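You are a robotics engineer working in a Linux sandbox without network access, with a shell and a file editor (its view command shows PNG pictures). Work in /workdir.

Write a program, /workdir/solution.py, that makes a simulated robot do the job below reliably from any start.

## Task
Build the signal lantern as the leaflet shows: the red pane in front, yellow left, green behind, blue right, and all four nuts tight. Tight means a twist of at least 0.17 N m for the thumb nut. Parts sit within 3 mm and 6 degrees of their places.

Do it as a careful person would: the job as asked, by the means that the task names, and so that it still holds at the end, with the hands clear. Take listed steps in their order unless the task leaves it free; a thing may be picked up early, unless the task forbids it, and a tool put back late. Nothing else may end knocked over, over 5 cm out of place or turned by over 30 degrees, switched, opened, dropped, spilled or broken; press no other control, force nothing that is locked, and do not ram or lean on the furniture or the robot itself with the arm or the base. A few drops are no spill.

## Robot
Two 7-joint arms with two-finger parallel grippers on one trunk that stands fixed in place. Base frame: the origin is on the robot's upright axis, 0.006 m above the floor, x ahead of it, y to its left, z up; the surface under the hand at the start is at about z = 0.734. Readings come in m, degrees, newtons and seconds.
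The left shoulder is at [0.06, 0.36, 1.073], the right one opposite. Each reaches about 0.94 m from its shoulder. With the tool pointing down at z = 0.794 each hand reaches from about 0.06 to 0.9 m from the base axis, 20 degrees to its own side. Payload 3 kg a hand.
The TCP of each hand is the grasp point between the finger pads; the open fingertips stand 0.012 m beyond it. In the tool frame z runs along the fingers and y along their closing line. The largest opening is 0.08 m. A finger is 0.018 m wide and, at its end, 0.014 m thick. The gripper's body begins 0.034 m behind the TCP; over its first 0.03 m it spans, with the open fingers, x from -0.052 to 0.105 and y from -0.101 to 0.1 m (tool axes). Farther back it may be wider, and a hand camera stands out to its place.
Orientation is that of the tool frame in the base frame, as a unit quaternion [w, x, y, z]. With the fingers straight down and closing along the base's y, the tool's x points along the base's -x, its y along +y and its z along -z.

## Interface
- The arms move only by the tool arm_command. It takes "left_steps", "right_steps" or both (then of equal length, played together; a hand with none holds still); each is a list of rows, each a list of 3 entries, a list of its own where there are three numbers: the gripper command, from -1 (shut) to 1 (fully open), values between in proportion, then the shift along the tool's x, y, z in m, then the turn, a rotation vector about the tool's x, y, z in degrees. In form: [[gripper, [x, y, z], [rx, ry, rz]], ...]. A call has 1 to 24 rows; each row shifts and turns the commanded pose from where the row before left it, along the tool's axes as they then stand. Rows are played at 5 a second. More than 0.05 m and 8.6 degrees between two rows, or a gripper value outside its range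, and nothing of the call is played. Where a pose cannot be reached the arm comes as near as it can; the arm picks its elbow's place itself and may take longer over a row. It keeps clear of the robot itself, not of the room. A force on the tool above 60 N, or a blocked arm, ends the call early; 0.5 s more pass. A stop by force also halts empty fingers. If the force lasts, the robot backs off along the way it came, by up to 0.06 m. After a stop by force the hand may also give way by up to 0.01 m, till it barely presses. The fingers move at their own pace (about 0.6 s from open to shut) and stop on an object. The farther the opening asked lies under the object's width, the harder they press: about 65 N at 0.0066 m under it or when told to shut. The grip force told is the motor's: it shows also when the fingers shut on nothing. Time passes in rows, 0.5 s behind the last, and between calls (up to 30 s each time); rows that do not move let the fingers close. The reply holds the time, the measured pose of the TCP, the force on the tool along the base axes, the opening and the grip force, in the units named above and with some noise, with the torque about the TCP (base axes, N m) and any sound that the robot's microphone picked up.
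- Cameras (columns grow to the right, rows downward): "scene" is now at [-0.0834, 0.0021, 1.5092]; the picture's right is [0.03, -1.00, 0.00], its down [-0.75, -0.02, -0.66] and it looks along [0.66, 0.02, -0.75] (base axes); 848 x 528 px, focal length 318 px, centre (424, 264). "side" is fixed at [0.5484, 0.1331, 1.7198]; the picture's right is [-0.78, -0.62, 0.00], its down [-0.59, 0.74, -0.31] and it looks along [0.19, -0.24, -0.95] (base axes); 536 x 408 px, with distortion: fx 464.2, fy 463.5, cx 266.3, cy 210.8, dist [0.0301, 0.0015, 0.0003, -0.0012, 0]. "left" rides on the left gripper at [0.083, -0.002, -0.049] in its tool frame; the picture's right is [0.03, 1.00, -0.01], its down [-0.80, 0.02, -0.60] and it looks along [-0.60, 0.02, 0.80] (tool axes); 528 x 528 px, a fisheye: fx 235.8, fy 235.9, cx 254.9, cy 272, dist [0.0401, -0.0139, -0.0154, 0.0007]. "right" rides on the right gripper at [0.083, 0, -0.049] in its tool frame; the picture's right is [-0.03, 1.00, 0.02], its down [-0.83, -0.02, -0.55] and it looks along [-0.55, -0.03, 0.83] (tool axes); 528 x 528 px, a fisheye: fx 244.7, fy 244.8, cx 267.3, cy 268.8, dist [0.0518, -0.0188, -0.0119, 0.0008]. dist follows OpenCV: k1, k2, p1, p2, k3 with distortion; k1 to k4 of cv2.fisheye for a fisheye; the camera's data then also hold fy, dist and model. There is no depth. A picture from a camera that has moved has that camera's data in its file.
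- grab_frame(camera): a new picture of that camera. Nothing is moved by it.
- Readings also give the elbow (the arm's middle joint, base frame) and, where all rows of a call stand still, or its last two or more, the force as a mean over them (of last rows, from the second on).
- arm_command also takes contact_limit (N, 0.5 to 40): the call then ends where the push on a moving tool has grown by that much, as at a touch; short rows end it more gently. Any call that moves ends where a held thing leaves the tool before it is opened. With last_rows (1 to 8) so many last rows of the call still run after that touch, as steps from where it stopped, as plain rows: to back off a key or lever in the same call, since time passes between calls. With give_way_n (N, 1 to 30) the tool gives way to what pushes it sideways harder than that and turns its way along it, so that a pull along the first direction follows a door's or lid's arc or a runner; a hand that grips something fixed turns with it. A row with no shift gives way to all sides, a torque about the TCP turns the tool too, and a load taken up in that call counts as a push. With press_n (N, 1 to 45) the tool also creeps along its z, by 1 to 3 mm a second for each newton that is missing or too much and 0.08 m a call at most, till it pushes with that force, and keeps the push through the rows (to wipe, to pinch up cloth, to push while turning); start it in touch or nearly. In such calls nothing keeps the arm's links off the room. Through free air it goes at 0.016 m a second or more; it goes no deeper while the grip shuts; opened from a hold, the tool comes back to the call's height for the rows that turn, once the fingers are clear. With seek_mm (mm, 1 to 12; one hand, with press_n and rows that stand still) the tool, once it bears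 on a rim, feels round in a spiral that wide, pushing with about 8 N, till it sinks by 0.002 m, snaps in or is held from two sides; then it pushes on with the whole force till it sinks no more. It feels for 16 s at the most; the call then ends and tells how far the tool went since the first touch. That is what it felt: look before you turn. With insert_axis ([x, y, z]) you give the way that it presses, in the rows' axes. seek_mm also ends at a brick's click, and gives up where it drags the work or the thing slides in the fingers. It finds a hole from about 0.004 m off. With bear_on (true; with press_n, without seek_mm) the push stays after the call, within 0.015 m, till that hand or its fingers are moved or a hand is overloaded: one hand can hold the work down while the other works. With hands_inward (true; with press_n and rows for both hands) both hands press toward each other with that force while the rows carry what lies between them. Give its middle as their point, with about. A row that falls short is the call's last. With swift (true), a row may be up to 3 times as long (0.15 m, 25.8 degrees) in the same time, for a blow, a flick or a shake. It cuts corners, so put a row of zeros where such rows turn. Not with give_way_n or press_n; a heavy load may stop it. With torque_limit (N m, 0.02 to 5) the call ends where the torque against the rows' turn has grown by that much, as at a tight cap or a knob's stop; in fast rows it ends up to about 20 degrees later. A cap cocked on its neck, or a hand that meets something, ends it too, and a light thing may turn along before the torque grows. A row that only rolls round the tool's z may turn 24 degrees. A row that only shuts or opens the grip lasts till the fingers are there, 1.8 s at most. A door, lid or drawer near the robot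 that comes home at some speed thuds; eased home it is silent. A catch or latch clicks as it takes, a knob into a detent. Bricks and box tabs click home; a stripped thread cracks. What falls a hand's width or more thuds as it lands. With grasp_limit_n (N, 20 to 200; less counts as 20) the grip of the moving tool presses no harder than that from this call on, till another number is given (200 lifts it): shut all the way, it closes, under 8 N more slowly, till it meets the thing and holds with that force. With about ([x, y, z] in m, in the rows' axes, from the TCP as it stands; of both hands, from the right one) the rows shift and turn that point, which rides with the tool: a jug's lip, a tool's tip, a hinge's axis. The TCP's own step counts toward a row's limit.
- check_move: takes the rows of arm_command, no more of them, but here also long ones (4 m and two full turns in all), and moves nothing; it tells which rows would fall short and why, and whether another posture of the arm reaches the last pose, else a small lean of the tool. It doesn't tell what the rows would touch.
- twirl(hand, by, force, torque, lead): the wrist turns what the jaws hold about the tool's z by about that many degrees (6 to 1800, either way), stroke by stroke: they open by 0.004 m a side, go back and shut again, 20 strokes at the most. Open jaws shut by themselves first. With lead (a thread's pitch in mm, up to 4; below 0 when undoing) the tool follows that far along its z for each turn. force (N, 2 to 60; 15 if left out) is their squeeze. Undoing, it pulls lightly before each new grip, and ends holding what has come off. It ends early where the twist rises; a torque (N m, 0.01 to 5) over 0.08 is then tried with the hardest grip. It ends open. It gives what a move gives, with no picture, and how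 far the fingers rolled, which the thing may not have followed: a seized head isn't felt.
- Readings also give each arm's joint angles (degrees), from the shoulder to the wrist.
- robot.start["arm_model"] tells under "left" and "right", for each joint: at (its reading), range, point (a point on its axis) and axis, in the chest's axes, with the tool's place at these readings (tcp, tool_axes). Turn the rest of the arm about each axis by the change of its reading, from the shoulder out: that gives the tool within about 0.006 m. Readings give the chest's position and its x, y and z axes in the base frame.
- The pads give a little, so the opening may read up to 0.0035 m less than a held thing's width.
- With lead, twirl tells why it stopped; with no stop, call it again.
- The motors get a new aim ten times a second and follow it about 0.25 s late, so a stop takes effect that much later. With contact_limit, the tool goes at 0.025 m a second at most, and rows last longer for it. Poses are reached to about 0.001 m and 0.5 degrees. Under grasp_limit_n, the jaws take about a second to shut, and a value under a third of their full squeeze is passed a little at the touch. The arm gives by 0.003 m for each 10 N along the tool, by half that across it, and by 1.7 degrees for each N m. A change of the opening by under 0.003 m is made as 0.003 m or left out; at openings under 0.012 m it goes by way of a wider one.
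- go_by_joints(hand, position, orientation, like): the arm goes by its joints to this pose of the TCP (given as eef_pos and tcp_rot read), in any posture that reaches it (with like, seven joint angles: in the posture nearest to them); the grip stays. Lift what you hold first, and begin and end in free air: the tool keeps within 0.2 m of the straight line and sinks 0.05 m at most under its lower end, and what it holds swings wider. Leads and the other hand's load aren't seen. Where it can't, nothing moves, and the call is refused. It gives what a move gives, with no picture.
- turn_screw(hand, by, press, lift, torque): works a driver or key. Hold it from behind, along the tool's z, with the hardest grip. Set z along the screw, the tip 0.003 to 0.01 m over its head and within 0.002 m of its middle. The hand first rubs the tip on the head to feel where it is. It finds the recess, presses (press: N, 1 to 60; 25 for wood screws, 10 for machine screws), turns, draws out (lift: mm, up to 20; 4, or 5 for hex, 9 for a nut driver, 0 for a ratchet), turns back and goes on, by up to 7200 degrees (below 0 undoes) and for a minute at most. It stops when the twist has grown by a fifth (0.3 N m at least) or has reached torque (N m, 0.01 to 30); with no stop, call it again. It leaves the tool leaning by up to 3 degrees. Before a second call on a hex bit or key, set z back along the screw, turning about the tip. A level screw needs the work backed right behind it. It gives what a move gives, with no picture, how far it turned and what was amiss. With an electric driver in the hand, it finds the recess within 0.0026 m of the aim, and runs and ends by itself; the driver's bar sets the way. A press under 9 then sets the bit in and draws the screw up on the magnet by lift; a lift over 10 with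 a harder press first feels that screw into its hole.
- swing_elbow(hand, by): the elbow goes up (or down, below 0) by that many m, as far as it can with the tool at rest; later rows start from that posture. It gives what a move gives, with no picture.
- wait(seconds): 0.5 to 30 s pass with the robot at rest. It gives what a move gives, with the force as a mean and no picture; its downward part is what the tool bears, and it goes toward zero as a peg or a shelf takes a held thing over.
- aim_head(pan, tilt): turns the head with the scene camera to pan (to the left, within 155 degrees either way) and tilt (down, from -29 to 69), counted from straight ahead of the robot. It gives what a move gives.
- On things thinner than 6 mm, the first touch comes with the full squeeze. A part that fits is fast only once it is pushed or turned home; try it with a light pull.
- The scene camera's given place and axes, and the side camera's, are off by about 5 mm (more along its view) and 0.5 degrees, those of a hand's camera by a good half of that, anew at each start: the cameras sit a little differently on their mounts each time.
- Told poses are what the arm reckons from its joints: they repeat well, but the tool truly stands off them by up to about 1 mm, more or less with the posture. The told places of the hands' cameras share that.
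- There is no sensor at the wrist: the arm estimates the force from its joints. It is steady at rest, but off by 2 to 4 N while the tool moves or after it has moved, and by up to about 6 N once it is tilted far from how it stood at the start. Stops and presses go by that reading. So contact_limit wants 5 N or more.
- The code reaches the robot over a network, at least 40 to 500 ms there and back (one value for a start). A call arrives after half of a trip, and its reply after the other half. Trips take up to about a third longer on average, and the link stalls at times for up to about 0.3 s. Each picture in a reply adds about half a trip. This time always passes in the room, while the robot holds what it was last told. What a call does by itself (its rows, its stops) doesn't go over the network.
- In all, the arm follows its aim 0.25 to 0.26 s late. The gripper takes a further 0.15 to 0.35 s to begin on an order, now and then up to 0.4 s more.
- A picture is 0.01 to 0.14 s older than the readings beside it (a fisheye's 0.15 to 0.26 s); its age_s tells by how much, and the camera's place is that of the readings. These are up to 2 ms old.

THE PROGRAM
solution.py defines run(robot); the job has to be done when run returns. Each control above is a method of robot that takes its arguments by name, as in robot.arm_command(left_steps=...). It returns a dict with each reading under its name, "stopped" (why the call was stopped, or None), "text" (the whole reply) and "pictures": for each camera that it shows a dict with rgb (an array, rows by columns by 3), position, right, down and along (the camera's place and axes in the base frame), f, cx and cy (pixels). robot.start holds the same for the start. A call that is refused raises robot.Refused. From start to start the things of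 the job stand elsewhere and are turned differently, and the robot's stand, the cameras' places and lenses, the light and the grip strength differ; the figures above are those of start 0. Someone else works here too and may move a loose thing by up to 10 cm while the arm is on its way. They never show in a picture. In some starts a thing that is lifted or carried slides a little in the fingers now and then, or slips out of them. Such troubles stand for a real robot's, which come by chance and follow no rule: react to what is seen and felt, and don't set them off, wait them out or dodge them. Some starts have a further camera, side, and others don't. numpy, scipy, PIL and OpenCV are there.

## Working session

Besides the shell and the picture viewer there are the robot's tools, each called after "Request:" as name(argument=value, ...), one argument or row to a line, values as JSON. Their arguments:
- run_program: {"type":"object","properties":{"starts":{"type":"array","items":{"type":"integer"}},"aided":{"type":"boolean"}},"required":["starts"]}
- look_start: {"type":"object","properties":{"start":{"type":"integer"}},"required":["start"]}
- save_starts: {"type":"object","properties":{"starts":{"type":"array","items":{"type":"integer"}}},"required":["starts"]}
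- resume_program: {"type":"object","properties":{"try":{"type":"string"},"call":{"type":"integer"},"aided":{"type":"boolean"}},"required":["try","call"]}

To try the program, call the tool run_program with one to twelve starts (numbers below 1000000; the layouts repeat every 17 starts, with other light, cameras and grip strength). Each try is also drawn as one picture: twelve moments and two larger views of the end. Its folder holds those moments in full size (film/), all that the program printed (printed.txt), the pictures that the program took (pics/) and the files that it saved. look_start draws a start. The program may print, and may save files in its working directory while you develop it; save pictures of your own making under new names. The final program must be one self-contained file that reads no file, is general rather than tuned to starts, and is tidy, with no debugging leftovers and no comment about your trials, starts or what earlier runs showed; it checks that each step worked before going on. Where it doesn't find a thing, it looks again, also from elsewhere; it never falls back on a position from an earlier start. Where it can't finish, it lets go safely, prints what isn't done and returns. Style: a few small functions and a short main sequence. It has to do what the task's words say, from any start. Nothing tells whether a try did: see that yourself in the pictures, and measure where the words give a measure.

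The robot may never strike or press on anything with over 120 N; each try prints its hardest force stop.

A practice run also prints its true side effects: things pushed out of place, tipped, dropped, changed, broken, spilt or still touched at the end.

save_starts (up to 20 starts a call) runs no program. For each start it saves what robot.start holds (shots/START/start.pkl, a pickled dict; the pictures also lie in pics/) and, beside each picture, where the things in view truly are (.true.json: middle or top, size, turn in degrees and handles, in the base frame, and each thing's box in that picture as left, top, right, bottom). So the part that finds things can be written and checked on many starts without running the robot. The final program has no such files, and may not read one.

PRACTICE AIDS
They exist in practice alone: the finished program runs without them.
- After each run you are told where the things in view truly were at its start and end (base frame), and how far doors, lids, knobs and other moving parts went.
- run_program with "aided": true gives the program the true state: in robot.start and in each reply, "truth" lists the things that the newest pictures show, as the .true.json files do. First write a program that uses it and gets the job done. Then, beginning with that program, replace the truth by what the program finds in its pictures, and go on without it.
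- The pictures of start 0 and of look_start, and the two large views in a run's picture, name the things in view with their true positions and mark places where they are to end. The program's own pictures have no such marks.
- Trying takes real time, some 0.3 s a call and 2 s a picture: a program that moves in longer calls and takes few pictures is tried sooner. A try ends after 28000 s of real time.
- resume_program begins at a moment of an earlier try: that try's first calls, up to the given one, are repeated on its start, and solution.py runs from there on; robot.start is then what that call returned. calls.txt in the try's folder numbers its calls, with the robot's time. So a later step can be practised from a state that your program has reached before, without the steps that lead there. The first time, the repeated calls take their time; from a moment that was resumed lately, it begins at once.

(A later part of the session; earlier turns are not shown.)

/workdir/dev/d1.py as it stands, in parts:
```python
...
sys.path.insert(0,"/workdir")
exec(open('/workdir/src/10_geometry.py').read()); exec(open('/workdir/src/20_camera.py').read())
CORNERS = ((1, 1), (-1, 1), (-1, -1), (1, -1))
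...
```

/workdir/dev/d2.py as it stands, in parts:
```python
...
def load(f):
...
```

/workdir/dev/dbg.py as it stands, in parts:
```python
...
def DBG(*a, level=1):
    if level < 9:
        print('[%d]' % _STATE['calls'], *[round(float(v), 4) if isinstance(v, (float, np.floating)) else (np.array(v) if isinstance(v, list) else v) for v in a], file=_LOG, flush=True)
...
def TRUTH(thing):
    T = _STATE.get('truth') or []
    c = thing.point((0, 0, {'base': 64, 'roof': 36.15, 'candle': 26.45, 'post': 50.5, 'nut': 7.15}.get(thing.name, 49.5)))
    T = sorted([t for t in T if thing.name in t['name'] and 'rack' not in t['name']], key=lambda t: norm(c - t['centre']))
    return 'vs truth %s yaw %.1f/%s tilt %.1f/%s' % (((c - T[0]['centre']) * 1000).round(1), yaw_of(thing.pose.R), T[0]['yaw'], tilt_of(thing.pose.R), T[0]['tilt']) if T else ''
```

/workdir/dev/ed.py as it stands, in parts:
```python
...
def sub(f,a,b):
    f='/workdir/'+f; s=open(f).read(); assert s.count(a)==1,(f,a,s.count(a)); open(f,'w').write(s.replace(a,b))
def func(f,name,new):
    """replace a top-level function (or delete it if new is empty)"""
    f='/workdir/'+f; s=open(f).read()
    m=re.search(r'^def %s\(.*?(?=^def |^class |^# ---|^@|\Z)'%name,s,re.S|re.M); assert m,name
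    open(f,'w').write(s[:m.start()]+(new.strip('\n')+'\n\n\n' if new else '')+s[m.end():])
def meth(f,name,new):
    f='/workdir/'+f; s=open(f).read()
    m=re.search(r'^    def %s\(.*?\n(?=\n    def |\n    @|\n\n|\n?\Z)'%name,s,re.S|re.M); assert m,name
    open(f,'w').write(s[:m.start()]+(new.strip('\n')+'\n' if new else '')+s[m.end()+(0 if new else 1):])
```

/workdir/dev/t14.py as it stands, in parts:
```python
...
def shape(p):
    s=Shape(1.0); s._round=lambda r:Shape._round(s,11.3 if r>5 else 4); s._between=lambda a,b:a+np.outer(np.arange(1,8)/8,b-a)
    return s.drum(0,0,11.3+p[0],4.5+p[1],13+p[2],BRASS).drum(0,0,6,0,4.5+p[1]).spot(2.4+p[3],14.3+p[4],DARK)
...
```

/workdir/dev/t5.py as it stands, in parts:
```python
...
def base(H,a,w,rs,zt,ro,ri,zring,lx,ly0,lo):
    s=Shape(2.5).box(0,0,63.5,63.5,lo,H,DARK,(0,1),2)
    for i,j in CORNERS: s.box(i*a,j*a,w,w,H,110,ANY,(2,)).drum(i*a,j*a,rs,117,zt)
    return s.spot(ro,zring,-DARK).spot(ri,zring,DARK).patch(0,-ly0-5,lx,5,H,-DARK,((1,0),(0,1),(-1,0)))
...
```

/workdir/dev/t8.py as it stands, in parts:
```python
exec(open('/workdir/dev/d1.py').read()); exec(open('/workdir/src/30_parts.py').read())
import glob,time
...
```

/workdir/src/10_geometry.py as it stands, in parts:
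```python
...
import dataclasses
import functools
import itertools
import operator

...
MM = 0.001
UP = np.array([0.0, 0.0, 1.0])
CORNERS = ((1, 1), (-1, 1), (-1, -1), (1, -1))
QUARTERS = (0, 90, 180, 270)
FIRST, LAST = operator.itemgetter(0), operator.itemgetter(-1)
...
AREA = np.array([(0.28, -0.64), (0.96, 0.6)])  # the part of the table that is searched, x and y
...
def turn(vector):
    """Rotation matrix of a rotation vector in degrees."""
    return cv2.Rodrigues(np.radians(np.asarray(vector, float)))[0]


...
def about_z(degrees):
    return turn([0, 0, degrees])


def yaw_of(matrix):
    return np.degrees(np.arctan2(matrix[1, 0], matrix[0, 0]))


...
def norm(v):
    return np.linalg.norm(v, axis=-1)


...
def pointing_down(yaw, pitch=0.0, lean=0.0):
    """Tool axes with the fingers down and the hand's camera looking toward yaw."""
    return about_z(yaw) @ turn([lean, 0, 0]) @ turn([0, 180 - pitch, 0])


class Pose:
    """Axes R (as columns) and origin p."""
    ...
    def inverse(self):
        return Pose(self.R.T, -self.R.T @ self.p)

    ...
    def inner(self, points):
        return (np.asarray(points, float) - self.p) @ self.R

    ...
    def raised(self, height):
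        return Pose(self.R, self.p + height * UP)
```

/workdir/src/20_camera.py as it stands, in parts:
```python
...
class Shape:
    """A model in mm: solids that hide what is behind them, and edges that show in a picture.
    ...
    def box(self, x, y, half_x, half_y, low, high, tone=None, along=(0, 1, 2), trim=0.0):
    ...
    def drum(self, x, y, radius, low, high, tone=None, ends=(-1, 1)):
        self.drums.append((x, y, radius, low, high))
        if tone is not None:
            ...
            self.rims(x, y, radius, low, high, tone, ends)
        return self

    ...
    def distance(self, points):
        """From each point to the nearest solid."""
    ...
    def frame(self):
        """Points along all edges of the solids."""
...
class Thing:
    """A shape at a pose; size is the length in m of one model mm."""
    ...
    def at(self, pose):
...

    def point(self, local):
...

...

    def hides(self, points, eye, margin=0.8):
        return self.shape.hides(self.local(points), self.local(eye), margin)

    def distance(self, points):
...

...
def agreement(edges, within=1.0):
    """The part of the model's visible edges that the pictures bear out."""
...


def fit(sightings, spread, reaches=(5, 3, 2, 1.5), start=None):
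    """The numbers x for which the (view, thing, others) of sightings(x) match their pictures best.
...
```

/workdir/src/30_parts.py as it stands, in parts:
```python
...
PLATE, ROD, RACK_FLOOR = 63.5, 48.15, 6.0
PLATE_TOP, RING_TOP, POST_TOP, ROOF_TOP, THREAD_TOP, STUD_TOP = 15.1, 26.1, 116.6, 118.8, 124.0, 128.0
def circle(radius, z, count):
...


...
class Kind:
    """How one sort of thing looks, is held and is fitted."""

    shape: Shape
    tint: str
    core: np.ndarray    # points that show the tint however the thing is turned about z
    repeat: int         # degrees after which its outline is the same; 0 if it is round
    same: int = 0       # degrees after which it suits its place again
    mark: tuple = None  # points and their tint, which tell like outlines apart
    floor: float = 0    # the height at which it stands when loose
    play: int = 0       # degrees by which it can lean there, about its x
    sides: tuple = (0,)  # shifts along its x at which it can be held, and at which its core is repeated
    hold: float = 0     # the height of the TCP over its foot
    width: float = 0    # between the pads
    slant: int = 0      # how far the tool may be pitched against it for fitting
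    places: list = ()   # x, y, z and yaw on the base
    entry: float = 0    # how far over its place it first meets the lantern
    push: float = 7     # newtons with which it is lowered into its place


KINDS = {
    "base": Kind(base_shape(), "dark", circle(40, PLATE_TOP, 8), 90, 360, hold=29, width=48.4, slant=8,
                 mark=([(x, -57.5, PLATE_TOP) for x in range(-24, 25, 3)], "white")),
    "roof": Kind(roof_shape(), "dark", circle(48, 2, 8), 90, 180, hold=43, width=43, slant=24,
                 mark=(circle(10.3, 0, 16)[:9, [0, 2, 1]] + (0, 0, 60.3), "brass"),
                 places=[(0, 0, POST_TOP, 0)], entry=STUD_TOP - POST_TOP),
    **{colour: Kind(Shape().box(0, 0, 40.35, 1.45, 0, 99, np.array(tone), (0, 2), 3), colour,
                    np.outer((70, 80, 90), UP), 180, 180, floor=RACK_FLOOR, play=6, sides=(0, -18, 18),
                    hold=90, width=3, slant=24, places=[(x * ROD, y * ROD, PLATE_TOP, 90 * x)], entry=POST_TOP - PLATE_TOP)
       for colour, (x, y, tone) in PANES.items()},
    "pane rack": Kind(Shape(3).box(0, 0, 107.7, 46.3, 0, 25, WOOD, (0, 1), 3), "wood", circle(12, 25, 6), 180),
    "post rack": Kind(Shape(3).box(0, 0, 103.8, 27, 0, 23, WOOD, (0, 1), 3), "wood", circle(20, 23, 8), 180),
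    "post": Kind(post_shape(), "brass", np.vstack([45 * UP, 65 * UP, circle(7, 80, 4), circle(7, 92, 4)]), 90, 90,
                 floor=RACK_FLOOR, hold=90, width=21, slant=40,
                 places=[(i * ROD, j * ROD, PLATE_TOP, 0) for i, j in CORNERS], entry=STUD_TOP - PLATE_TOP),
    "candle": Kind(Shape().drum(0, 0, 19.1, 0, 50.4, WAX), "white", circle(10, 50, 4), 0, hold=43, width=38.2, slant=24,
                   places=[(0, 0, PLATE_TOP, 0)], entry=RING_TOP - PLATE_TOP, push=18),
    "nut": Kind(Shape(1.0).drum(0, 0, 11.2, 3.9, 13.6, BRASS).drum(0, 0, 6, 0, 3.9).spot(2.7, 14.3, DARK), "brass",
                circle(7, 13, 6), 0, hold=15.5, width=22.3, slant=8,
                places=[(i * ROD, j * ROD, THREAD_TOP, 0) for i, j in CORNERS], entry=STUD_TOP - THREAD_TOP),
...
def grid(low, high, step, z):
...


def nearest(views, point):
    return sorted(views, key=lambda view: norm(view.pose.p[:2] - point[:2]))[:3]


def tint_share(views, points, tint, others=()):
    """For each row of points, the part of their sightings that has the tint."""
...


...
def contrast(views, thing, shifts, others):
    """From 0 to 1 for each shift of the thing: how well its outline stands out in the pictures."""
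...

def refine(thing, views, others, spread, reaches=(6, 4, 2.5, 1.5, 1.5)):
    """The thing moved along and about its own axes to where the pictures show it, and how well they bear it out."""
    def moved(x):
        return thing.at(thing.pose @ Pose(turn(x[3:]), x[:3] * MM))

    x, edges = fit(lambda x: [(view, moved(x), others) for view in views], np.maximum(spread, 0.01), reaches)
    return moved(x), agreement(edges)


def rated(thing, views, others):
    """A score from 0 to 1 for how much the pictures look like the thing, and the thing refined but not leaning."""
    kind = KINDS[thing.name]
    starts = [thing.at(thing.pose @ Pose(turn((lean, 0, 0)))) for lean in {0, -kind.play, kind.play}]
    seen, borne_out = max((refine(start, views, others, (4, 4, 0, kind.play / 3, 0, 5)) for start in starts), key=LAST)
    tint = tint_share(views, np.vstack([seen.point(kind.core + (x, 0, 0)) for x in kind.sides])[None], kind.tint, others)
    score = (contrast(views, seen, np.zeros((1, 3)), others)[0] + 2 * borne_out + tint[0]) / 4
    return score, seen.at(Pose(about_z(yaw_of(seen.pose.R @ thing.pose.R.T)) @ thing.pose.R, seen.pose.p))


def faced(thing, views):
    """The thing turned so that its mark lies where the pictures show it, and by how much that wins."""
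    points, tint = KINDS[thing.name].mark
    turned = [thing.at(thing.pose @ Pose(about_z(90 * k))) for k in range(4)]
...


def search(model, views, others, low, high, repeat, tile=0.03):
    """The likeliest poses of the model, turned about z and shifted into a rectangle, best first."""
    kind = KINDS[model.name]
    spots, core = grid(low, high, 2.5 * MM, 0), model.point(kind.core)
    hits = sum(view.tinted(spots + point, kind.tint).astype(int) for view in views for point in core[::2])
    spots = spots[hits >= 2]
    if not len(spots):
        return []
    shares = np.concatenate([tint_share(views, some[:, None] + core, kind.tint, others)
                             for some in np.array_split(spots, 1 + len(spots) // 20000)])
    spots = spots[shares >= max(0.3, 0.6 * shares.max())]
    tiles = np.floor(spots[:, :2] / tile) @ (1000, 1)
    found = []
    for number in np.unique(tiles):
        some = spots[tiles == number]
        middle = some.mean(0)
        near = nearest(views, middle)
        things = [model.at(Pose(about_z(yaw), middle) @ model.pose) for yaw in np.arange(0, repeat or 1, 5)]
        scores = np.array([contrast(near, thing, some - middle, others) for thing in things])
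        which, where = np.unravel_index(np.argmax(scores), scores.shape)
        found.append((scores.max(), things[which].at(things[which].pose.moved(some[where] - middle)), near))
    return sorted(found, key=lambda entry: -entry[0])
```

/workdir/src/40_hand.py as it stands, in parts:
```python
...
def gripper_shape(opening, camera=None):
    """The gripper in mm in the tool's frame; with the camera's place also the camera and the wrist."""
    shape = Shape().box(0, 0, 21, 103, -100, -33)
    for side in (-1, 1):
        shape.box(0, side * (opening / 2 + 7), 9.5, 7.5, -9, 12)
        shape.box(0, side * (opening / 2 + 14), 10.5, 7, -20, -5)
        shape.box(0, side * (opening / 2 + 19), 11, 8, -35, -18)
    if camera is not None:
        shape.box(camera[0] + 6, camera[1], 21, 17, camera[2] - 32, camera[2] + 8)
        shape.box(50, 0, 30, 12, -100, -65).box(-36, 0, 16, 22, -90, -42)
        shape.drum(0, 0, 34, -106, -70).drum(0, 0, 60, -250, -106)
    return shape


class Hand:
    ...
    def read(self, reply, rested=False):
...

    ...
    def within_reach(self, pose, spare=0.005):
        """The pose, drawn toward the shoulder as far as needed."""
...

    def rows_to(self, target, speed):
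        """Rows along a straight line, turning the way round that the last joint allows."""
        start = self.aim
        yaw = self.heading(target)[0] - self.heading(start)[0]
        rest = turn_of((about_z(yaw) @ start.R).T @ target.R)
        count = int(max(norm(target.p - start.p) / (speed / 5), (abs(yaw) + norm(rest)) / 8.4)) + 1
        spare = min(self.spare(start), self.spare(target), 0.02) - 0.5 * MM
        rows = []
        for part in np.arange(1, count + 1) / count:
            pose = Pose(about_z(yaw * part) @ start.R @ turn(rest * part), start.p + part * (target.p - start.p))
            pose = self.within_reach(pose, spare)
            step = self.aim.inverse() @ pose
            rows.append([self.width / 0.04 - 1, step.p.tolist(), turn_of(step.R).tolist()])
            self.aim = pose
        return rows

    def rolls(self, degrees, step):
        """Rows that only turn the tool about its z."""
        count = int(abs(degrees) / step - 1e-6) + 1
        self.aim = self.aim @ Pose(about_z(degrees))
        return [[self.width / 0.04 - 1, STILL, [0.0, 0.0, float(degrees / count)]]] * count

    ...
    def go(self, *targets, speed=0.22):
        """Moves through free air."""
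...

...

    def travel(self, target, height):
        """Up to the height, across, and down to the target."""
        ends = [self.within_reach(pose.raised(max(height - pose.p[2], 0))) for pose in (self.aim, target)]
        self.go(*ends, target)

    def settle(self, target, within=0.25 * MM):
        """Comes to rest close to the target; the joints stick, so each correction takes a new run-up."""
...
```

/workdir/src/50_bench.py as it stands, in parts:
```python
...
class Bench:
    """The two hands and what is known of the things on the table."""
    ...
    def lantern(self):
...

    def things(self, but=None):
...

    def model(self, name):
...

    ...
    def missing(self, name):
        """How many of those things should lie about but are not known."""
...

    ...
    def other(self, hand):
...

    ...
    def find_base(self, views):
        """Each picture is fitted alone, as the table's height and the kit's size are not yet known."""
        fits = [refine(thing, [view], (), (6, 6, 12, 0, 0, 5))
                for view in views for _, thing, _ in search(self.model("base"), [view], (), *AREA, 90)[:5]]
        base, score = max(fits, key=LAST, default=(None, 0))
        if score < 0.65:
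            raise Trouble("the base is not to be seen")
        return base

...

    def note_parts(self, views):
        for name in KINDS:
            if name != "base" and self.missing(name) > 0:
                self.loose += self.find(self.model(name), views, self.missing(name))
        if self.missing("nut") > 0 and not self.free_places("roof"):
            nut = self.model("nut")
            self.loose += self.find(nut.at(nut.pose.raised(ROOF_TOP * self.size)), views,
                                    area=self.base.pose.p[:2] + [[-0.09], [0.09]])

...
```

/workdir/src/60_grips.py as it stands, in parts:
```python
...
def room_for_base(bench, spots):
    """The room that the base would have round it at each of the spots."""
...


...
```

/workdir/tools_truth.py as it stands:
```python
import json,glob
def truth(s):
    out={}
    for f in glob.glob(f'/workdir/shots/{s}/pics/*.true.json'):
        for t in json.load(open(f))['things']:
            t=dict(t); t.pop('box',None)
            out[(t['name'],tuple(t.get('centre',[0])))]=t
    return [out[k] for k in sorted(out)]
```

View /workdir/pics/a.png

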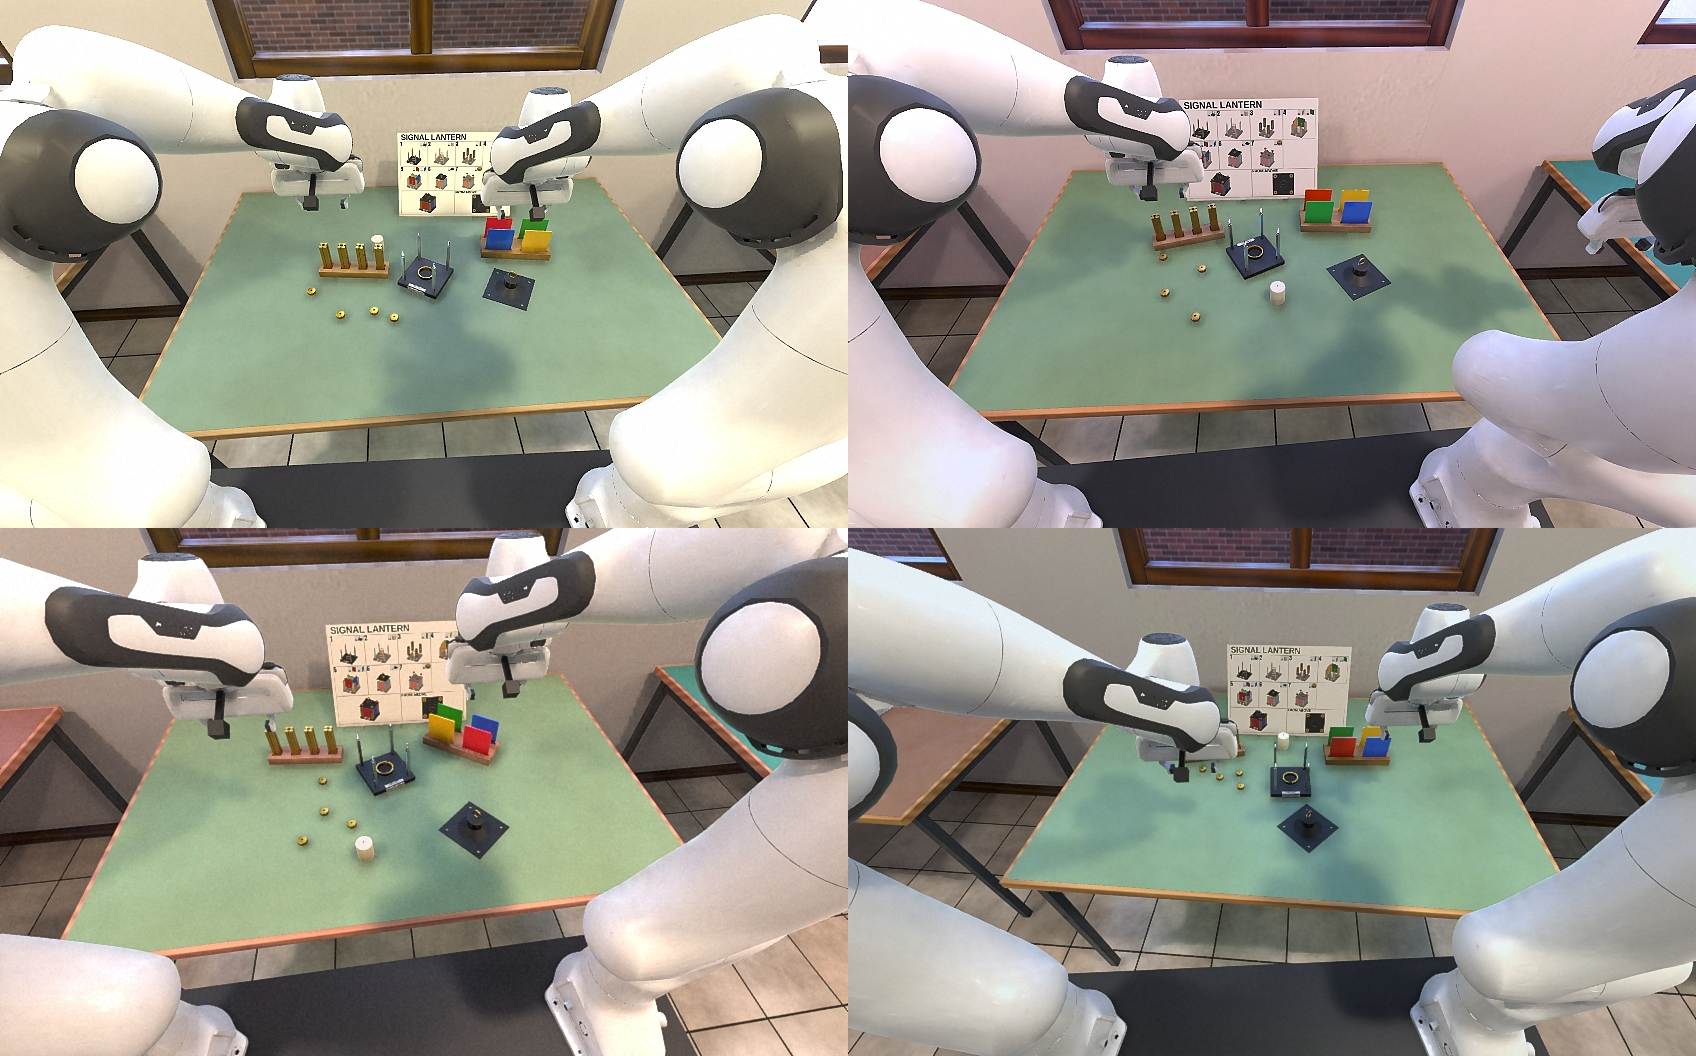

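```bash
cd /workdir && cat dev/fk.sh; ls dev; cat dev/fake.py; cat dev/d2.py; cat dev/ed.py
```

```text
#!/bin/bash
# fk.sh "list1" "list2"
cd /workdir; python3 dev/fake.py $1 > /tmp/f1 2>&1 & python3 dev/fake.py $2 > /tmp/f2 2>&1; wait; cat /tmp/f1 /tmp/f2 | grep -v '^The lantern' | sed -E 's/ T[lr]108//g; s/\| .*calls,//'
cal9.pkl
d1.py
d2.py
dbg.py
e1.py
e2.py
ed.py
embed.py
fake.py
fk.sh
grasps.py
ins.py
lg.sh
lib0.py
m.py
mont.py
old_steps.py
rooms.pkl
show.py
strokes.py
t1.py
t10.py
t11.py
t12.py
t13.py
t14.py
t15.py
t16.py
t17.py
t18.py
t19.py
t2.py
t20.py
t21.py
t3.py
t4.py
t5.py
t6.py
t7.py
t8.py
t9.py
# kinematic dry run of the planning on all layouts
exec(open('/workdir/dev/d2.py').read())
LOG=[]
def DBG(*a,level=1):
    if a[0]=='take': LOG.append('%s/%s%s%s%s'%(a[1][:2],a[2][0],'' if abs(a[4])<1 else '%.0f'%a[4],'L%.0f'%a[7] if a[7]>1 else '','X' if a[8] else ''))
    if a[0]=='draw': LOG.append('DRAW%s %.1f %.3f %s'%a[1:]); R.B.base=R.B.base.at(R.B.base.pose.moved(a[4]))
    if a[0]=='plan' and min(a[2],default=9)>3: LOG.append('(%.1f)'%min(a[2],default=99))
    if a[0] in('set down',): LOG.append('SET')
    if a[0]=='site': LOG.append('site(%.2f,%.2f)'%tuple(a[1][:2]))
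    if a[0]=='tighten': LOG.append('T%s%d'%(a[1][0],a[2]-a[3]))
    if a[0]=='TROUBLE': LOG.append(str(a[1])); raise KeyError(a[1])
class Fake:
    class Refused(Exception): pass
    def __init__(s,st): s.start=st; s.P={k:Pose(rot_of(st[k+'_tcp_rot']),st[k+'_eef_pos']) for k in('left','right')}; s.w={'left':.08,'right':.08}; s.hard=False; s.turned=0; s.t=0; s.n=0; s.B=None
    def reply(s,stopped=None):
        r={'stopped':stopped}
        for k,P in s.P.items():
            q=Rotation.from_matrix(P.R).as_quat(); r.update({k+'_tcp_rot':[q[3],*q[:3]],k+'_eef_pos':P.p,k+'_ft_torque':[0,0,.5*s.hard*(s.w[k]<.025)],k+'_opening':s.w[k]})
        return r
    def wait(s,seconds): return s.reply()
    def arm_command(s,**kw):
        k='left' if 'left_steps' in kw else 'right'; rows=kw[k+'_steps']; assert 0<len(rows)<=24; s.n+=1; s.t+=.8
        h=s.B.hands[k=='right']; o=s.B.other(h)
        for g,d,r in rows:
            assert norm(np.array(d))<=.05 and (norm(np.array(r))<=8.6 or (not any(d) and not any(r[:2]) and abs(r[2])<=24)) and -1<=g<=1,(g,d,r)
            s.P[k]=s.P[k]@Pose(turn(r),d); s.w[k]=max((g+1)*.04,open_width(h.held,0) if h.held else 0); s.t+=max(.2,norm(np.array(d))/.025*('contact_limit' in kw))
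            if norm(np.array(d))>.012 or (norm(np.array(r))>4 and s.P[k].p[2]>s.B.level+.16):
                body=h.body(s.P[k],s.w[k]); T=s.B.things()+[o.body(o.pose,o.opening)]
                for t in T:
                    if t.distance(s.P[k].p[None])[0]<.2:
                        g1=body.gap([t]); g2=h.held.at(s.P[k]@h.held.pose).gap([t]) if h.held else 1
                        if min(g1,g2)<(.02 if t.name=='hand' else .006): LOG.append('NEAR:%s %.0f/%.0f'%(t.name,g1*1000,g2*1000))
        if 'grasp_limit_n' in kw: s.hard=kw['grasp_limit_n']==200
        if 'torque_limit' in kw:
            s.turned+=sum(r[2][2] for r in rows)
            if s.turned>2100: s.turned=0; return s.reply('torque')
        return s.reply()
grips_it=lambda h,p:True; sight=lambda b,h:[]; see_play=lambda b,v:None; spot=lambda b,p,*a:p; is_fitted=lambda *a:True; find_lantern=lambda *a:None
Bench.look=lambda b,h:None
def lower(hand,home): hand.feel(hand.aim.raised(home-hand.aim.p[2]),.02)
for s in map(int,sys.argv[1:]):
    st=pickle.load(open(f'shots/{s}/start.pkl','rb')); T=truth(s); b=[t for t in T if 'base' in t['name']][0]; R=Fake(st); LOG.clear(); t0=time.time()
    def survey(B,attempt):
        R.B=B; B.level,B.size=b['foot_top_z'][0],b['size'][0]/127
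        def mk(n,t): m=B.model(n); return m.at(Pose(about_z(t['yaw']),(*t['centre'][:2],m.pose.p[2])))
        B.base=mk('base',b); B.rim=np.array([[-1,0,.3],[1,0,-1.0],[0,1,-.55],[0,-1,-.55]])
        B.loose=[mk(n,t) for n in KINDS if n!='base' for t in T if n in t['name'] and ('rack' in n)==('rack' in t['name'])]
        far=max(t.point(t.shape.frame)[:,0].max() for t in B.things())
        B.fixed=[Thing("leaflet",Shape().box(50,0,50,290,0,290),Pose(turn((0,15,0)),(max(far+.03,.86),0,B.level)))]
        ROOMS=pickle.load(open('dev/rooms.pkl','rb'))
        if s%17 in ROOMS:
            P,boxes,B.rim=ROOMS[s%17]; sh=Shape(); sh.boxes=boxes; B.fixed=[Thing('leaflet',sh,Pose(*P))]
    Bench.survey=survey
    try: run(R)
    except KeyError: pass
    print(s,' '.join(LOG),'| %.0fs sim, %d calls, %.0fs cpu'%(R.t,R.n,time.time()-t0),flush=True)
import sys, pickle, glob, time
sys.path.insert(0,"/workdir")
for _f in sorted(glob.glob('/workdir/src/*.py')): exec(compile(open(_f).read(),_f,'exec'))
np.set_printoptions(precision=2,suppress=True,linewidth=200)
exec(open('/workdir/dev/show.py').read())
from tools_truth import truth
def DBG(*a,level=1):
    if level<9: print(*[round(float(v),3) if isinstance(v,(float,np.floating)) else v for v in a])
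def TRUTH(t): return ''
def load(f):
    r=pickle.load(open(f,'rb')); p=dict(r['pic']); p['rgb']=cv2.imdecode(r['png'],1)
    v=View(p); v.tool=Pose(*r['tool']); v.screens=[Thing('hand',gripper_shape(r['opening']/MM),v.tool)]
    v=v.corrected(Pose(*r['error'])); v.balance(r.get('level',.74)); v.rec=r
    s=r.get('size',MM); mk=lambda n,p:Thing(n,KINDS[n].shape,Pose(*p),s)
    v.base=mk('base',r['base']) if r.get('base') else None
    v.loose=[mk(*x) for x in r.get('loose',[])]; v.racks=[mk(*x) for x in r.get('racks',[])]
    v.fitted=[(lambda t:t.at(v.base.pose@t.pose))(mk(*x)) for x in r.get('fitted',[])] if v.base else []
    v.held=(lambda t:t.at(v.tool@t.pose))(mk(*r['held'])) if r['held'] else None
    v.things=[t for t in [v.base,*v.fitted,*v.loose,v.held] if t]
    return v
def views(run): return {int(f[-8:-4]):f for f in sorted(glob.glob(f'/workdir/runs/{run}/v*.pkl'))}
def rot_of(q): return Rotation.from_quat([q[1], q[2], q[3], q[0]]).as_matrix()
def mkview(p,w=80):
    v=View(p); v.tool=Pose(rot_of(p['q']),p['p']); v.screens=[Thing('hand',gripper_shape(w),v.tool)]; return v
import re
def sub(f,a,b):
    f='/workdir/'+f; s=open(f).read(); assert s.count(a)==1,(f,a,s.count(a)); open(f,'w').write(s.replace(a,b))
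def func(f,name,new):
    """replace a top-level function (or delete it if new is empty)"""
    f='/workdir/'+f; s=open(f).read()
    m=re.search(r'^def %s\(.*?(?=^def |^class |^# ---|^@|\Z)'%name,s,re.S|re.M); assert m,name
    open(f,'w').write(s[:m.start()]+(new.strip('\n')+'\n\n\n' if new else '')+s[m.end():])
def meth(f,name,new):
    f='/workdir/'+f; s=open(f).read()
    m=re.search(r'^    def %s\(.*?\n(?=\n    def |\n    @|\n\n|\n?\Z)'%name,s,re.S|re.M); assert m,name
    open(f,'w').write(s[:m.start()]+(new.strip('\n')+'\n' if new else '')+s[m.end()+(0 if new else 1):])
```

```bash
cd /workdir && cat > dev/lay.py <<'E'
# bench of a layout from the truth
exec(open('/workdir/dev/d2.py').read())
class Start:
    def __init__(s,st): s.start=st
ROOMS=pickle.load(open('/workdir/dev/rooms.pkl','rb'))
def layout(s,B=None):
    st=pickle.load(open(f'/workdir/shots/{s}/start.pkl','rb')); T=truth(s); b=[t for t in T if 'base' in t['name']][0]
    B=B or Bench(Start(st)); B.level,B.size=b['foot_top_z'][0],b['size'][0]/127
    def mk(n,t): m=B.model(n); return m.at(Pose(about_z(t['yaw']),(*t['centre'][:2],m.pose.p[2])))
    B.base=mk('base',b); B.rim=np.array([[-1,0,.3],[1,0,-1.0],[0,1,-.68],[0,-1,-.68]])
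    B.loose=[mk(n,t) for n in KINDS if n!='base' for t in T if n in t['name'] and ('rack' in n)==('rack' in t['name'])]
    far=max(t.point(t.shape.frame)[:,0].max() for t in B.things())
    B.fixed=[Thing("leaflet",Shape().box(50,0,50,290,0,290),Pose(turn((0,15,0)),(max(far+.03,.86),0,B.level)))]
    if s%17 in ROOMS:
        P,boxes,B.rim=ROOMS[s%17]; sh=Shape(); sh.boxes=boxes; B.fixed=[Thing('leaflet',sh,Pose(*P))]
    return B
E
cat > dev/t22.py <<'E'
exec(open('/workdir/dev/lay.py').read())
for s in range(17):
    bench=layout(s)
    spots = np.concatenate([[bench.base.pose.p], grid((0.44, -0.2), (0.72, 0.21), 0.01, bench.level).reshape(-1, 3)])
    room, way = room_for_base(bench, spots), norm(spots - spots[0])
    along=np.min([room_for_base(bench, spots[0]+k*(spots-spots[0])) for k in np.linspace(.1,1,10)],axis=0)
    spare = np.array([min(hand.spare(Pose(pointing_down(0), p + 0.24 * UP)) for hand in bench.hands) for p in spots])
    cramped, stretched = np.maximum(0.07 - room, 0) / 0.03, np.maximum(0.11 - spare, 0) / 0.015
    cost=cramped ** 2 + stretched ** 2 + way / 0.2 + (way > 0) + 100 * (room < 0.012)
    a=cost.argmin(); b=(cost+1000*((along<0.010)&(way>0))).argmin()
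    f=lambda i:'%s room %.0f spare %.0f way %.0f cost %.1f'%(spots[i,:2],room[i]*1e3,spare[i]*1e3,way[i]*1e3,cost[i])
    print(s,'size %.3f'%(bench.size*1e3),'|',f(0),'|',f(a),'|',f(b) if a!=b else 'same')
E
python3 dev/t22.py
```

```text
0 size 0.969 | [ 0.71 -0.04] room 25 spare 34 way 0 cost 28.1 | [0.44 0.2 ] room 62 spare 120 way 362 cost 2.9 | [ 0.63 -0.04] room 36 spare 101 way 85 cost 3.0
1 size 0.976 | [ 0.65 -0.04] room 36 spare 81 way 0 cost 5.0 | [ 0.6  -0.06] room 64 spare 111 way 53 cost 1.3 | same
2 size 0.961 | [0.51 0.04] room 72 spare 195 way 0 cost 0.0 | [0.51 0.04] room 72 spare 195 way 0 cost 0.0 | same
3 size 1.000 | [ 0.68 -0.03] room 56 spare 69 way 0 cost 7.8 | [ 0.64 -0.01] room 47 spare 110 way 42 cost 1.8 | same
4 size 0.992 | [0.72 0.  ] room 46 spare 45 way 0 cost 19.5 | [ 0.62 -0.03] room 39 spare 112 way 103 cost 2.6 | same
5 size 0.992 | [ 0.52 -0.17] room 28 spare 95 way 0 cost 3.0 | [ 0.48 -0.19] room 45 spare 104 way 46 cost 2.0 | same
6 size 1.071 | [ 0.79 -0.  ] room 41 spare -16 way 0 cost 71.1 | [ 0.45 -0.2 ] room 23 spare 115 way 393 cost 5.4 | [ 0.79 -0.  ] room 41 spare -16 way 0 cost 71.1
7 size 1.016 | [0.48 0.03] room 46 spare 223 way 0 cost 0.6 | [0.48 0.03] room 46 spare 223 way 0 cost 0.6 | same
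8 size 1.016 | [ 0.68 -0.01] room 68 spare 76 way 0 cost 5.2 | [ 0.64 -0.01] room 69 spare 107 way 37 cost 1.2 | same
9 size 1.063 | [0.54 0.04] room 66 spare 169 way 0 cost 0.0 | [0.54 0.04] room 66 spare 169 way 0 cost 0.0 | same
10 size 1.008 | [0.58 0.02] room 65 spare 155 way 0 cost 0.0 | [0.58 0.02] room 65 spare 155 way 0 cost 0.0 | same
11 size 1.000 | [0.75 0.03] room 36 spare 10 way 0 cost 46.2 | [0.63 0.01] room 44 spare 118 way 118 cost 2.3 | same
12 size 0.969 | [ 0.7  -0.09] room 28 spare 19 way 0 cost 38.9 | [0.54 0.09] room 66 spare 139 way 238 cost 2.2 | [ 0.65 -0.02] room 16 spare 96 way 83 cost 5.5
13 size 1.071 | [ 0.77 -0.12] room 36 spare -59 way 0 cost 128.8 | [ 0.61 -0.05] room 21 spare 111 way 177 cost 4.6 | [ 0.61 -0.06] room 18 spare 105 way 173 cost 5.0
14 size 1.031 | [0.76 0.02] room 32 spare -4 way 0 cost 58.9 | [ 0.54 -0.13] room 63 spare 109 way 270 cost 2.4 | [0.76 0.02] room 32 spare -4 way 0 cost 58.9
15 size 0.984 | [0.55 0.  ] room 39 spare 183 way 0 cost 1.1 | [0.55 0.  ] room 39 spare 183 way 0 cost 1.1 | same
16 size 1.039 | [ 0.71 -0.08] room 49 spare 15 way 0 cost 40.5 | [ 0.64 -0.05] room 15 spare 86 way 75 cost 7.2 | same
```

```bash
cd /workdir && cp -r src /tmp/src_before_drop && cat > /tmp/e1.py <<'E'
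exec(open('/workdir/dev/ed.py').read())
sub('src/10_geometry.py','import functools\n','import functools\nimport heapq\n')
sub('src/10_geometry.py','UP = np.array([0.0, 0.0, 1.0])\n','UP, FLAT = np.array([(0.0, 0.0, 1.0), (1.0, 1.0, 0.0)])\n')
sub('src/20_camera.py','''    def hides(self, points, eye, margin=0.8):''','''    def middle(self):
        return self.point((self.shape.frame.min(0) + self.shape.frame.max(0)) / 2)

    def stands(self):
        return self.pose.R[2, 2] > 0.7

    def flipped(self):
        """The thing turned end for end."""
        return self.at(self.pose @ Pose(turn((0, 180, 0)), 2 * self.pose.inner(self.middle())))

    def berth(self):
        """Level axes along the thing, on the plumb line through its middle."""
        return Pose(about_z(yaw_of(self.pose.R)), self.middle() * FLAT + self.pose.p * UP)

    def hides(self, points, eye, margin=0.8):''')

f='src/30_parts.py'
sub(f,'''    sides: tuple = (0,)''','''    falls: tuple = ()   # the turns about its x in which it can come to rest after a fall
    rock: int = 0       # degrees from which it rocks back into such a rest
    top: float = 0      # the height at which fallen parts can lie on it
    sides: tuple = (0,)''')
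sub(f,'90, 360, hold=29, width=48.4, slant=8,','90, 360, top=PLATE_TOP,')
sub(f,'90, 180, hold=43, width=43, slant=24,','90, 180, top=2, hold=43, width=43, slant=24,')
sub(f,'''play=6, sides=(0, -18, 18),
                    hold=90, width=3, slant=24, places=[(x * ROD, y * ROD, PLATE_TOP, 90 * x)], entry=POST_TOP - PLATE_TOP)''',
'''play=6, falls=(90,),
                    sides=(0, -18, 18), hold=90, width=3, slant=24,
                    places=[(x * ROD, y * ROD, PLATE_TOP, 90 * x)], entry=POST_TOP - PLATE_TOP)''')
sub(f,'circle(12, 25, 6), 180)','circle(12, 25, 6), 180, top=25)')
sub(f,'circle(20, 23, 8), 180)','circle(20, 23, 8), 180, top=23)')
sub(f,'floor=RACK_FLOOR, hold=90, width=21,','floor=RACK_FLOOR, falls=(0, 90), hold=90, width=21,')
sub(f,'''0, hold=43, width=38.2, slant=24,
''','''0,
                   falls=(0, 90, 180), rock=18, hold=43, width=38.2, slant=24,
''')
sub(f,'0, hold=15.5, width=22.3,','0, falls=(0, 90, 180), rock=18, hold=15.5, width=22.3,')
func(f,'refine','''
def refine(thing, views, others, spread, reaches=(6, 4, 2.5, 1.5, 1.5)):
    """The thing moved in the axes of its berth to where the pictures show it, and how well they bear it out."""
    berth = thing.berth()
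    rest = berth.inverse() @ thing.pose

    def moved(x):
        return thing.at(berth @ Pose(turn(x[3:]), x[:3] * MM) @ rest)

    x, edges = fit(lambda x: [(view, moved(x), others) for view in views], np.maximum(spread, 0.01), reaches)
    return moved(x), agreement(edges)
''')
func(f,'rated','''
def rated(thing, views, others):
    """A score from 0 to 1 for how much the pictures look like the thing, and the thing refined but not leaning."""
    kind, berth = KINDS[thing.name], thing.berth()
    spread = (4, 4, 0, kind.play / 3, 0, 5) if abs(thing.pose.R[2, 2]) > 0.7 else (4, 4, 2, 2, 2, 5)
    starts = [thing.at(thing.pose @ Pose(turn((lean, 0, 0)))) for lean in {0, -kind.play, kind.play}]
    seen, borne_out = max((refine(start, views, others, spread) for start in starts), key=LAST)
    core = np.vstack([seen.point(kind.core + (x, 0, 0)) for x in kind.sides])
    tint = tint_share(views, core[None], kind.tint, others)[0]
    score = (contrast(views, seen, np.zeros((1, 3)), others)[0] + 2 * borne_out + tint) / 4
    moved = seen.pose @ thing.pose.inverse() @ berth
    return score, thing.at(Pose(about_z(yaw_of(moved.R)), moved.p * FLAT + berth.p * UP) @ berth.inverse() @ thing.pose)
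''')
sub(f,'def search(model, views, others, low, high, repeat, tile=0.03):','def search(model, views, others, area, tile=0.03):')
sub(f,'shifted into a rectangle, best first','shifted into the area, best first')
sub(f,'''    spots, core = grid(low, high, 2.5 * MM, 0), model.point(kind.core)
''','''    spots, core, yaws = grid(*area, 2.5 * MM, 0), model.point(kind.core), range(0, kind.repeat or 1, 5)
    if abs(model.pose.R[2, 2]) < 0.7:
        core, yaws = model.middle() + circle(max(4, *kind.sides) * MM, 0, 6), range(0, 180 if kind.repeat else 360, 5)
''')
sub(f,'for yaw in np.arange(0, repeat or 1, 5)]','for yaw in yaws]')

f='src/40_hand.py'
sub(f,'.drum(0, 0, 60, -250, -106)','.drum(0, 0, 60, -170, -106).drum(0, 0, 100, -250, -170)')
sub(f,'def rows_to(self, target, speed):','def rows_to(self, target, speed, pace=8.4):')
sub(f,'(abs(yaw) + norm(rest)) / 8.4)','(abs(yaw) + norm(rest)) / pace)')
sub(f,'''    def rolls(self''','''    def gets_to(self, pose):
        """Asks the robot whether the arm can come down to a pose in which the tool leans far."""
        if pose.R[2, 2] < -0.87:
            return True
        trial = copy.copy(self)
        rows = trial.rows_to(self.within_reach(pose.raised(0.2)), 0.5, 22) + trial.rows_to(pose, 0.5)
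        return "fall short" not in self.robot.check_move(**{self.side + "_steps": rows})["text"]

    def rolls(self''')
meth(f,'travel','''
    def travel(self, target, height):
        """Up to the height, across, and down to the target."""
        ends = [self.within_reach(pose.raised(max(height - pose.p[2], 0))) for pose in (self.aim, target)]
        self.go(*ends, target, speed=0.13 if self.held else 0.22)
''')

f='src/50_bench.py'
meth(f,'model','''
    def model(self, name, tilt=0, floor=None):
        """Such a thing, turned about its x and resting at the height floor, or else at its usual one."""
        floor = floor or self.level + KINDS[name].floor * self.size
        thing = Thing(name, KINDS[name].shape, Pose(turn((tilt, 0, 0))), self.size)
        return thing.at(thing.pose.moved((floor - thing.bottom()) * UP - thing.middle() * FLAT))
''')
sub('src/20_camera.py','''    def stands(self):''','''    def bottom(self):
        return min(self.point(self.shape.frame)[:, 2].min(), self.pose.p[2])

    def stands(self):''')
meth(f,'replace','''
    def replace(self, old, *new):
        self.loose = [*new, *(thing for thing in self.loose if thing is not old)]
''')
meth(f,'room','''
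    def inside(self, points):
        """How far each point lies within the table's rim."""
        return -(points[..., :2] @ self.rim[:, :2].T + self.rim[:, 2]).max(-1)
''')
meth(f,'find','''
    def find(self, guesses, views, count, others, tile=0.03):
        """Up to count things which the pictures show besides the others; guesses are pairs of model and area."""
        kind = KINDS[guesses[0][0].name]
        solid = [other for other in others if not (kind.floor and "rack" in other.name)]
        likely = [entry for model, area in guesses for entry in search(model, views, others, area, tile)[:4 + 3 * count]]
        found = []
        for score, thing in sorted((rated(thing, shown, others) for _, thing, shown in likely), key=lambda r: -r[0]):
            core = thing.point(kind.core.mean(0))[None]
            if all(other.distance(core)[0] > (6 * MM if thing.stands() else 0) for other in solid + found):
                DBG('cand', thing.name, round(score, 2), thing.middle(), round(yaw_of(thing.pose.R)), TRUTH(thing), level=2 if len(found) <= count and score > .5 else 9)
                if score > 0.6:
                    found.append(faced(thing, views)[0] if kind.mark else thing)
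        return found[:count]
''')
sub(f,'search(self.model("base"), [view], (), *AREA, 90)','search(self.model("base"), [view], (), AREA)')
meth(f,'note_parts','''
    def note_parts(self, views, floors=()):
        """Searches for the missing things: as they are laid out, and as they may lie on the floors after a fall."""
        for name, kind in KINDS.items():
            if name != "base" and self.missing(name) > 0:
                guesses = [(self.model(name, tilt, floor), area) for tilt in kind.falls for floor, area in floors]
                self.loose += self.find([(self.model(name), AREA), *guesses], views, self.missing(name), self.things())

    def floors(self):
        """The height and area of each top on which a fallen part can lie."""
        tops = [thing.point(KINDS[thing.name].top * UP) for thing in self.lantern() + self.loose if KINDS[thing.name].top]
        return [(self.level, AREA), *((top[2], around(top, 0.11)) for top in tops if top[2] > self.level + 0.01)]
''')
sub('src/30_parts.py','''def nearest(views''','''def around(point, radius):
    return point[:2] + [[-radius], [radius]]


def nearest(views''')
E
python3 /tmp/e1.py && cat > dev/t23.py <<'E'
# table rims of all layouts by the scene camera
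exec(open('/workdir/dev/lay.py').read())
import matplotlib
E
python3 -c "import matplotlib" ; cat dev/show.py | head -40; cat dev/m.py; ls runs/020_start7 | head -80 | tr '\n' ' '
```

```text
def mont(ims,cols,path='/workdir/pics/a.png',labels=None):
    ims=[np.ascontiguousarray(np.clip(i if i.ndim==3 else np.dstack([i]*3),0,255)).astype(np.uint8) for i in ims]
    if labels:
        for i,l in zip(ims,labels): cv2.putText(i,str(l),(4,16),0,.55,(255,0,255),1,cv2.LINE_AA)
    while len(ims)%cols: ims.append(ims[0]*0)
    m=np.vstack([np.hstack(ims[i:i+cols]) for i in range(0,len(ims),cols)])
    cv2.imwrite(path,m[...,::-1])
def overlay(view,things,n=600,others=(),centre=None,half=None,gamma=.75,dots=True):
    pts=[];good=[]
    for t in things:
        e=Edges(view,t,[o for o in [*things,*others] if o is not t],2.5); pts.append(view.pixels(t.point(e.local))); good.append((e.strength>6)&(np.abs(e.offset)<1))
    pts=np.vstack(pts) if pts else np.zeros((0,2)); good=np.concatenate(good) if good else []
    if centre is None: c=(pts.min(0)+pts.max(0))/2 if len(pts) else np.array([264,264.])
    else: c=view.pixels(np.array(centre,float)) if len(centre)==3 else np.array(centre,float)
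    if half is None: half=(pts.max(0)-pts.min(0)).max()/2+10 if len(pts) else 264
    k=n/2/half; M=np.array([[k,0,n/2-k*c[0]],[0,k,n/2-k*c[1]]])
    im=np.ascontiguousarray((255*(np.clip(cv2.warpAffine(view.rgb,M,(n,n),flags=cv2.INTER_CUBIC),0,255)/255)**gamma).astype(np.uint8))
    if dots:
      for q,g in zip(pts,good):
        q=((q-c)*k+n/2)*16; cv2.circle(im,(int(q[0]),int(q[1])),16,(0,255,255) if g else (255,0,255),-1,cv2.LINE_AA,4)
    return im
def ortho(view,c,half,res,yaw=0):
    g=np.arange(-half,half+1e-9,res); R=about_z(yaw)
    X=np.array(c)+g[None,:,None]*R[:,0]-g[:,None,None]*R[:,1]
    return view.colours(view.pixels(X),how=cv2.INTER_CUBIC)
def fit_shape(sightings, spread, reaches=(5,3,2,1.5,1.5), start=None):
    """like fit, but the shape may depend on x"""
    spread=np.asarray(spread,float); x=np.zeros(len(spread)) if start is None else np.array(start,float)
    for reach in reaches:
        S=sightings(x); edges=[Edges(*s,reach) for s in S]; idx=[]; eyes=[]; cnt=[]
        for e,(v,t,_) in zip(edges,S):
            eye=t.local(v.pose.p); loc=t.shape.outline(eye)[0]; eyes.append(eye); cnt.append(len(loc))
            idx.append(np.array([np.argmin(((loc-q)**2).sum(1)) for q in e.local],int))
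        def misses(val):
            out=[]
            for e,(v,t,_),i,eye,c in zip(edges,sightings(val),idx,eyes,cnt):
                loc=t.shape.outline(eye)[0]; assert len(loc)==c
                out.append(((v.pixels(t.point(loc[i]))-e.found)*e.normal).sum(1))
            return np.concatenate(out)
        now=misses(x); J=np.column_stack([(misses(x+1e-6*s)-now)/1e-6 for s in np.diag(spread)])
# montage: run call call ... [-o overlay] [-z name zoom]
exec(open('/workdir/dev/d2.py').read())
a=sys.argv[1:]; F=views(a[0]); dots='-o' in a; z=a[a.index('-z')+1] if '-z' in a else None
n=int(a[a.index('-n')+1][1:]) if '-n' in a else 528
ks=[int(x) for x in a[1:] if x.isdigit()]; ims=[]
ks=[max(k for k in F if k<=x) for x in ks]
for k in ks:
    v=load(F[k])
    if z:
        T=[v.held] if z=='held' else ([v.base,*v.fitted] if z=='lantern' else sorted([t for t in v.things if t.name==z],key=lambda t:norm(t.pose.p[:2]-v.tool.p[:2]))[:1])
        ims.append(overlay(v,T,n,[t for t in v.things+v.racks if t not in T],dots=dots))
    else: ims.append(overlay(v,v.things,n,v.racks,centre=(264,264),half=264,dots=dots,gamma=.9))
mont(ims,min(len(ims),3) if len(ims)!=4 else 2,labels=ks)
calls.txt film film.png log.txt pics printed.txt solution.py v0005.pkl v0019.pkl v0022.pkl v0038.pkl v0050.pkl v0064.pkl v0083.pkl v0096.pkl v0112.pkl v0125.pkl v0138.pkl v0151.pkl v0165.pkl v0176.pkl v0187.pkl v0190.pkl v0194.pkl v0197.pkl v0200.pkl Traceback (most recent call last):
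  File "<string>", line 1, in <module>
    import matplotlib
ModuleNotFoundError: No module named 'matplotlib'
```

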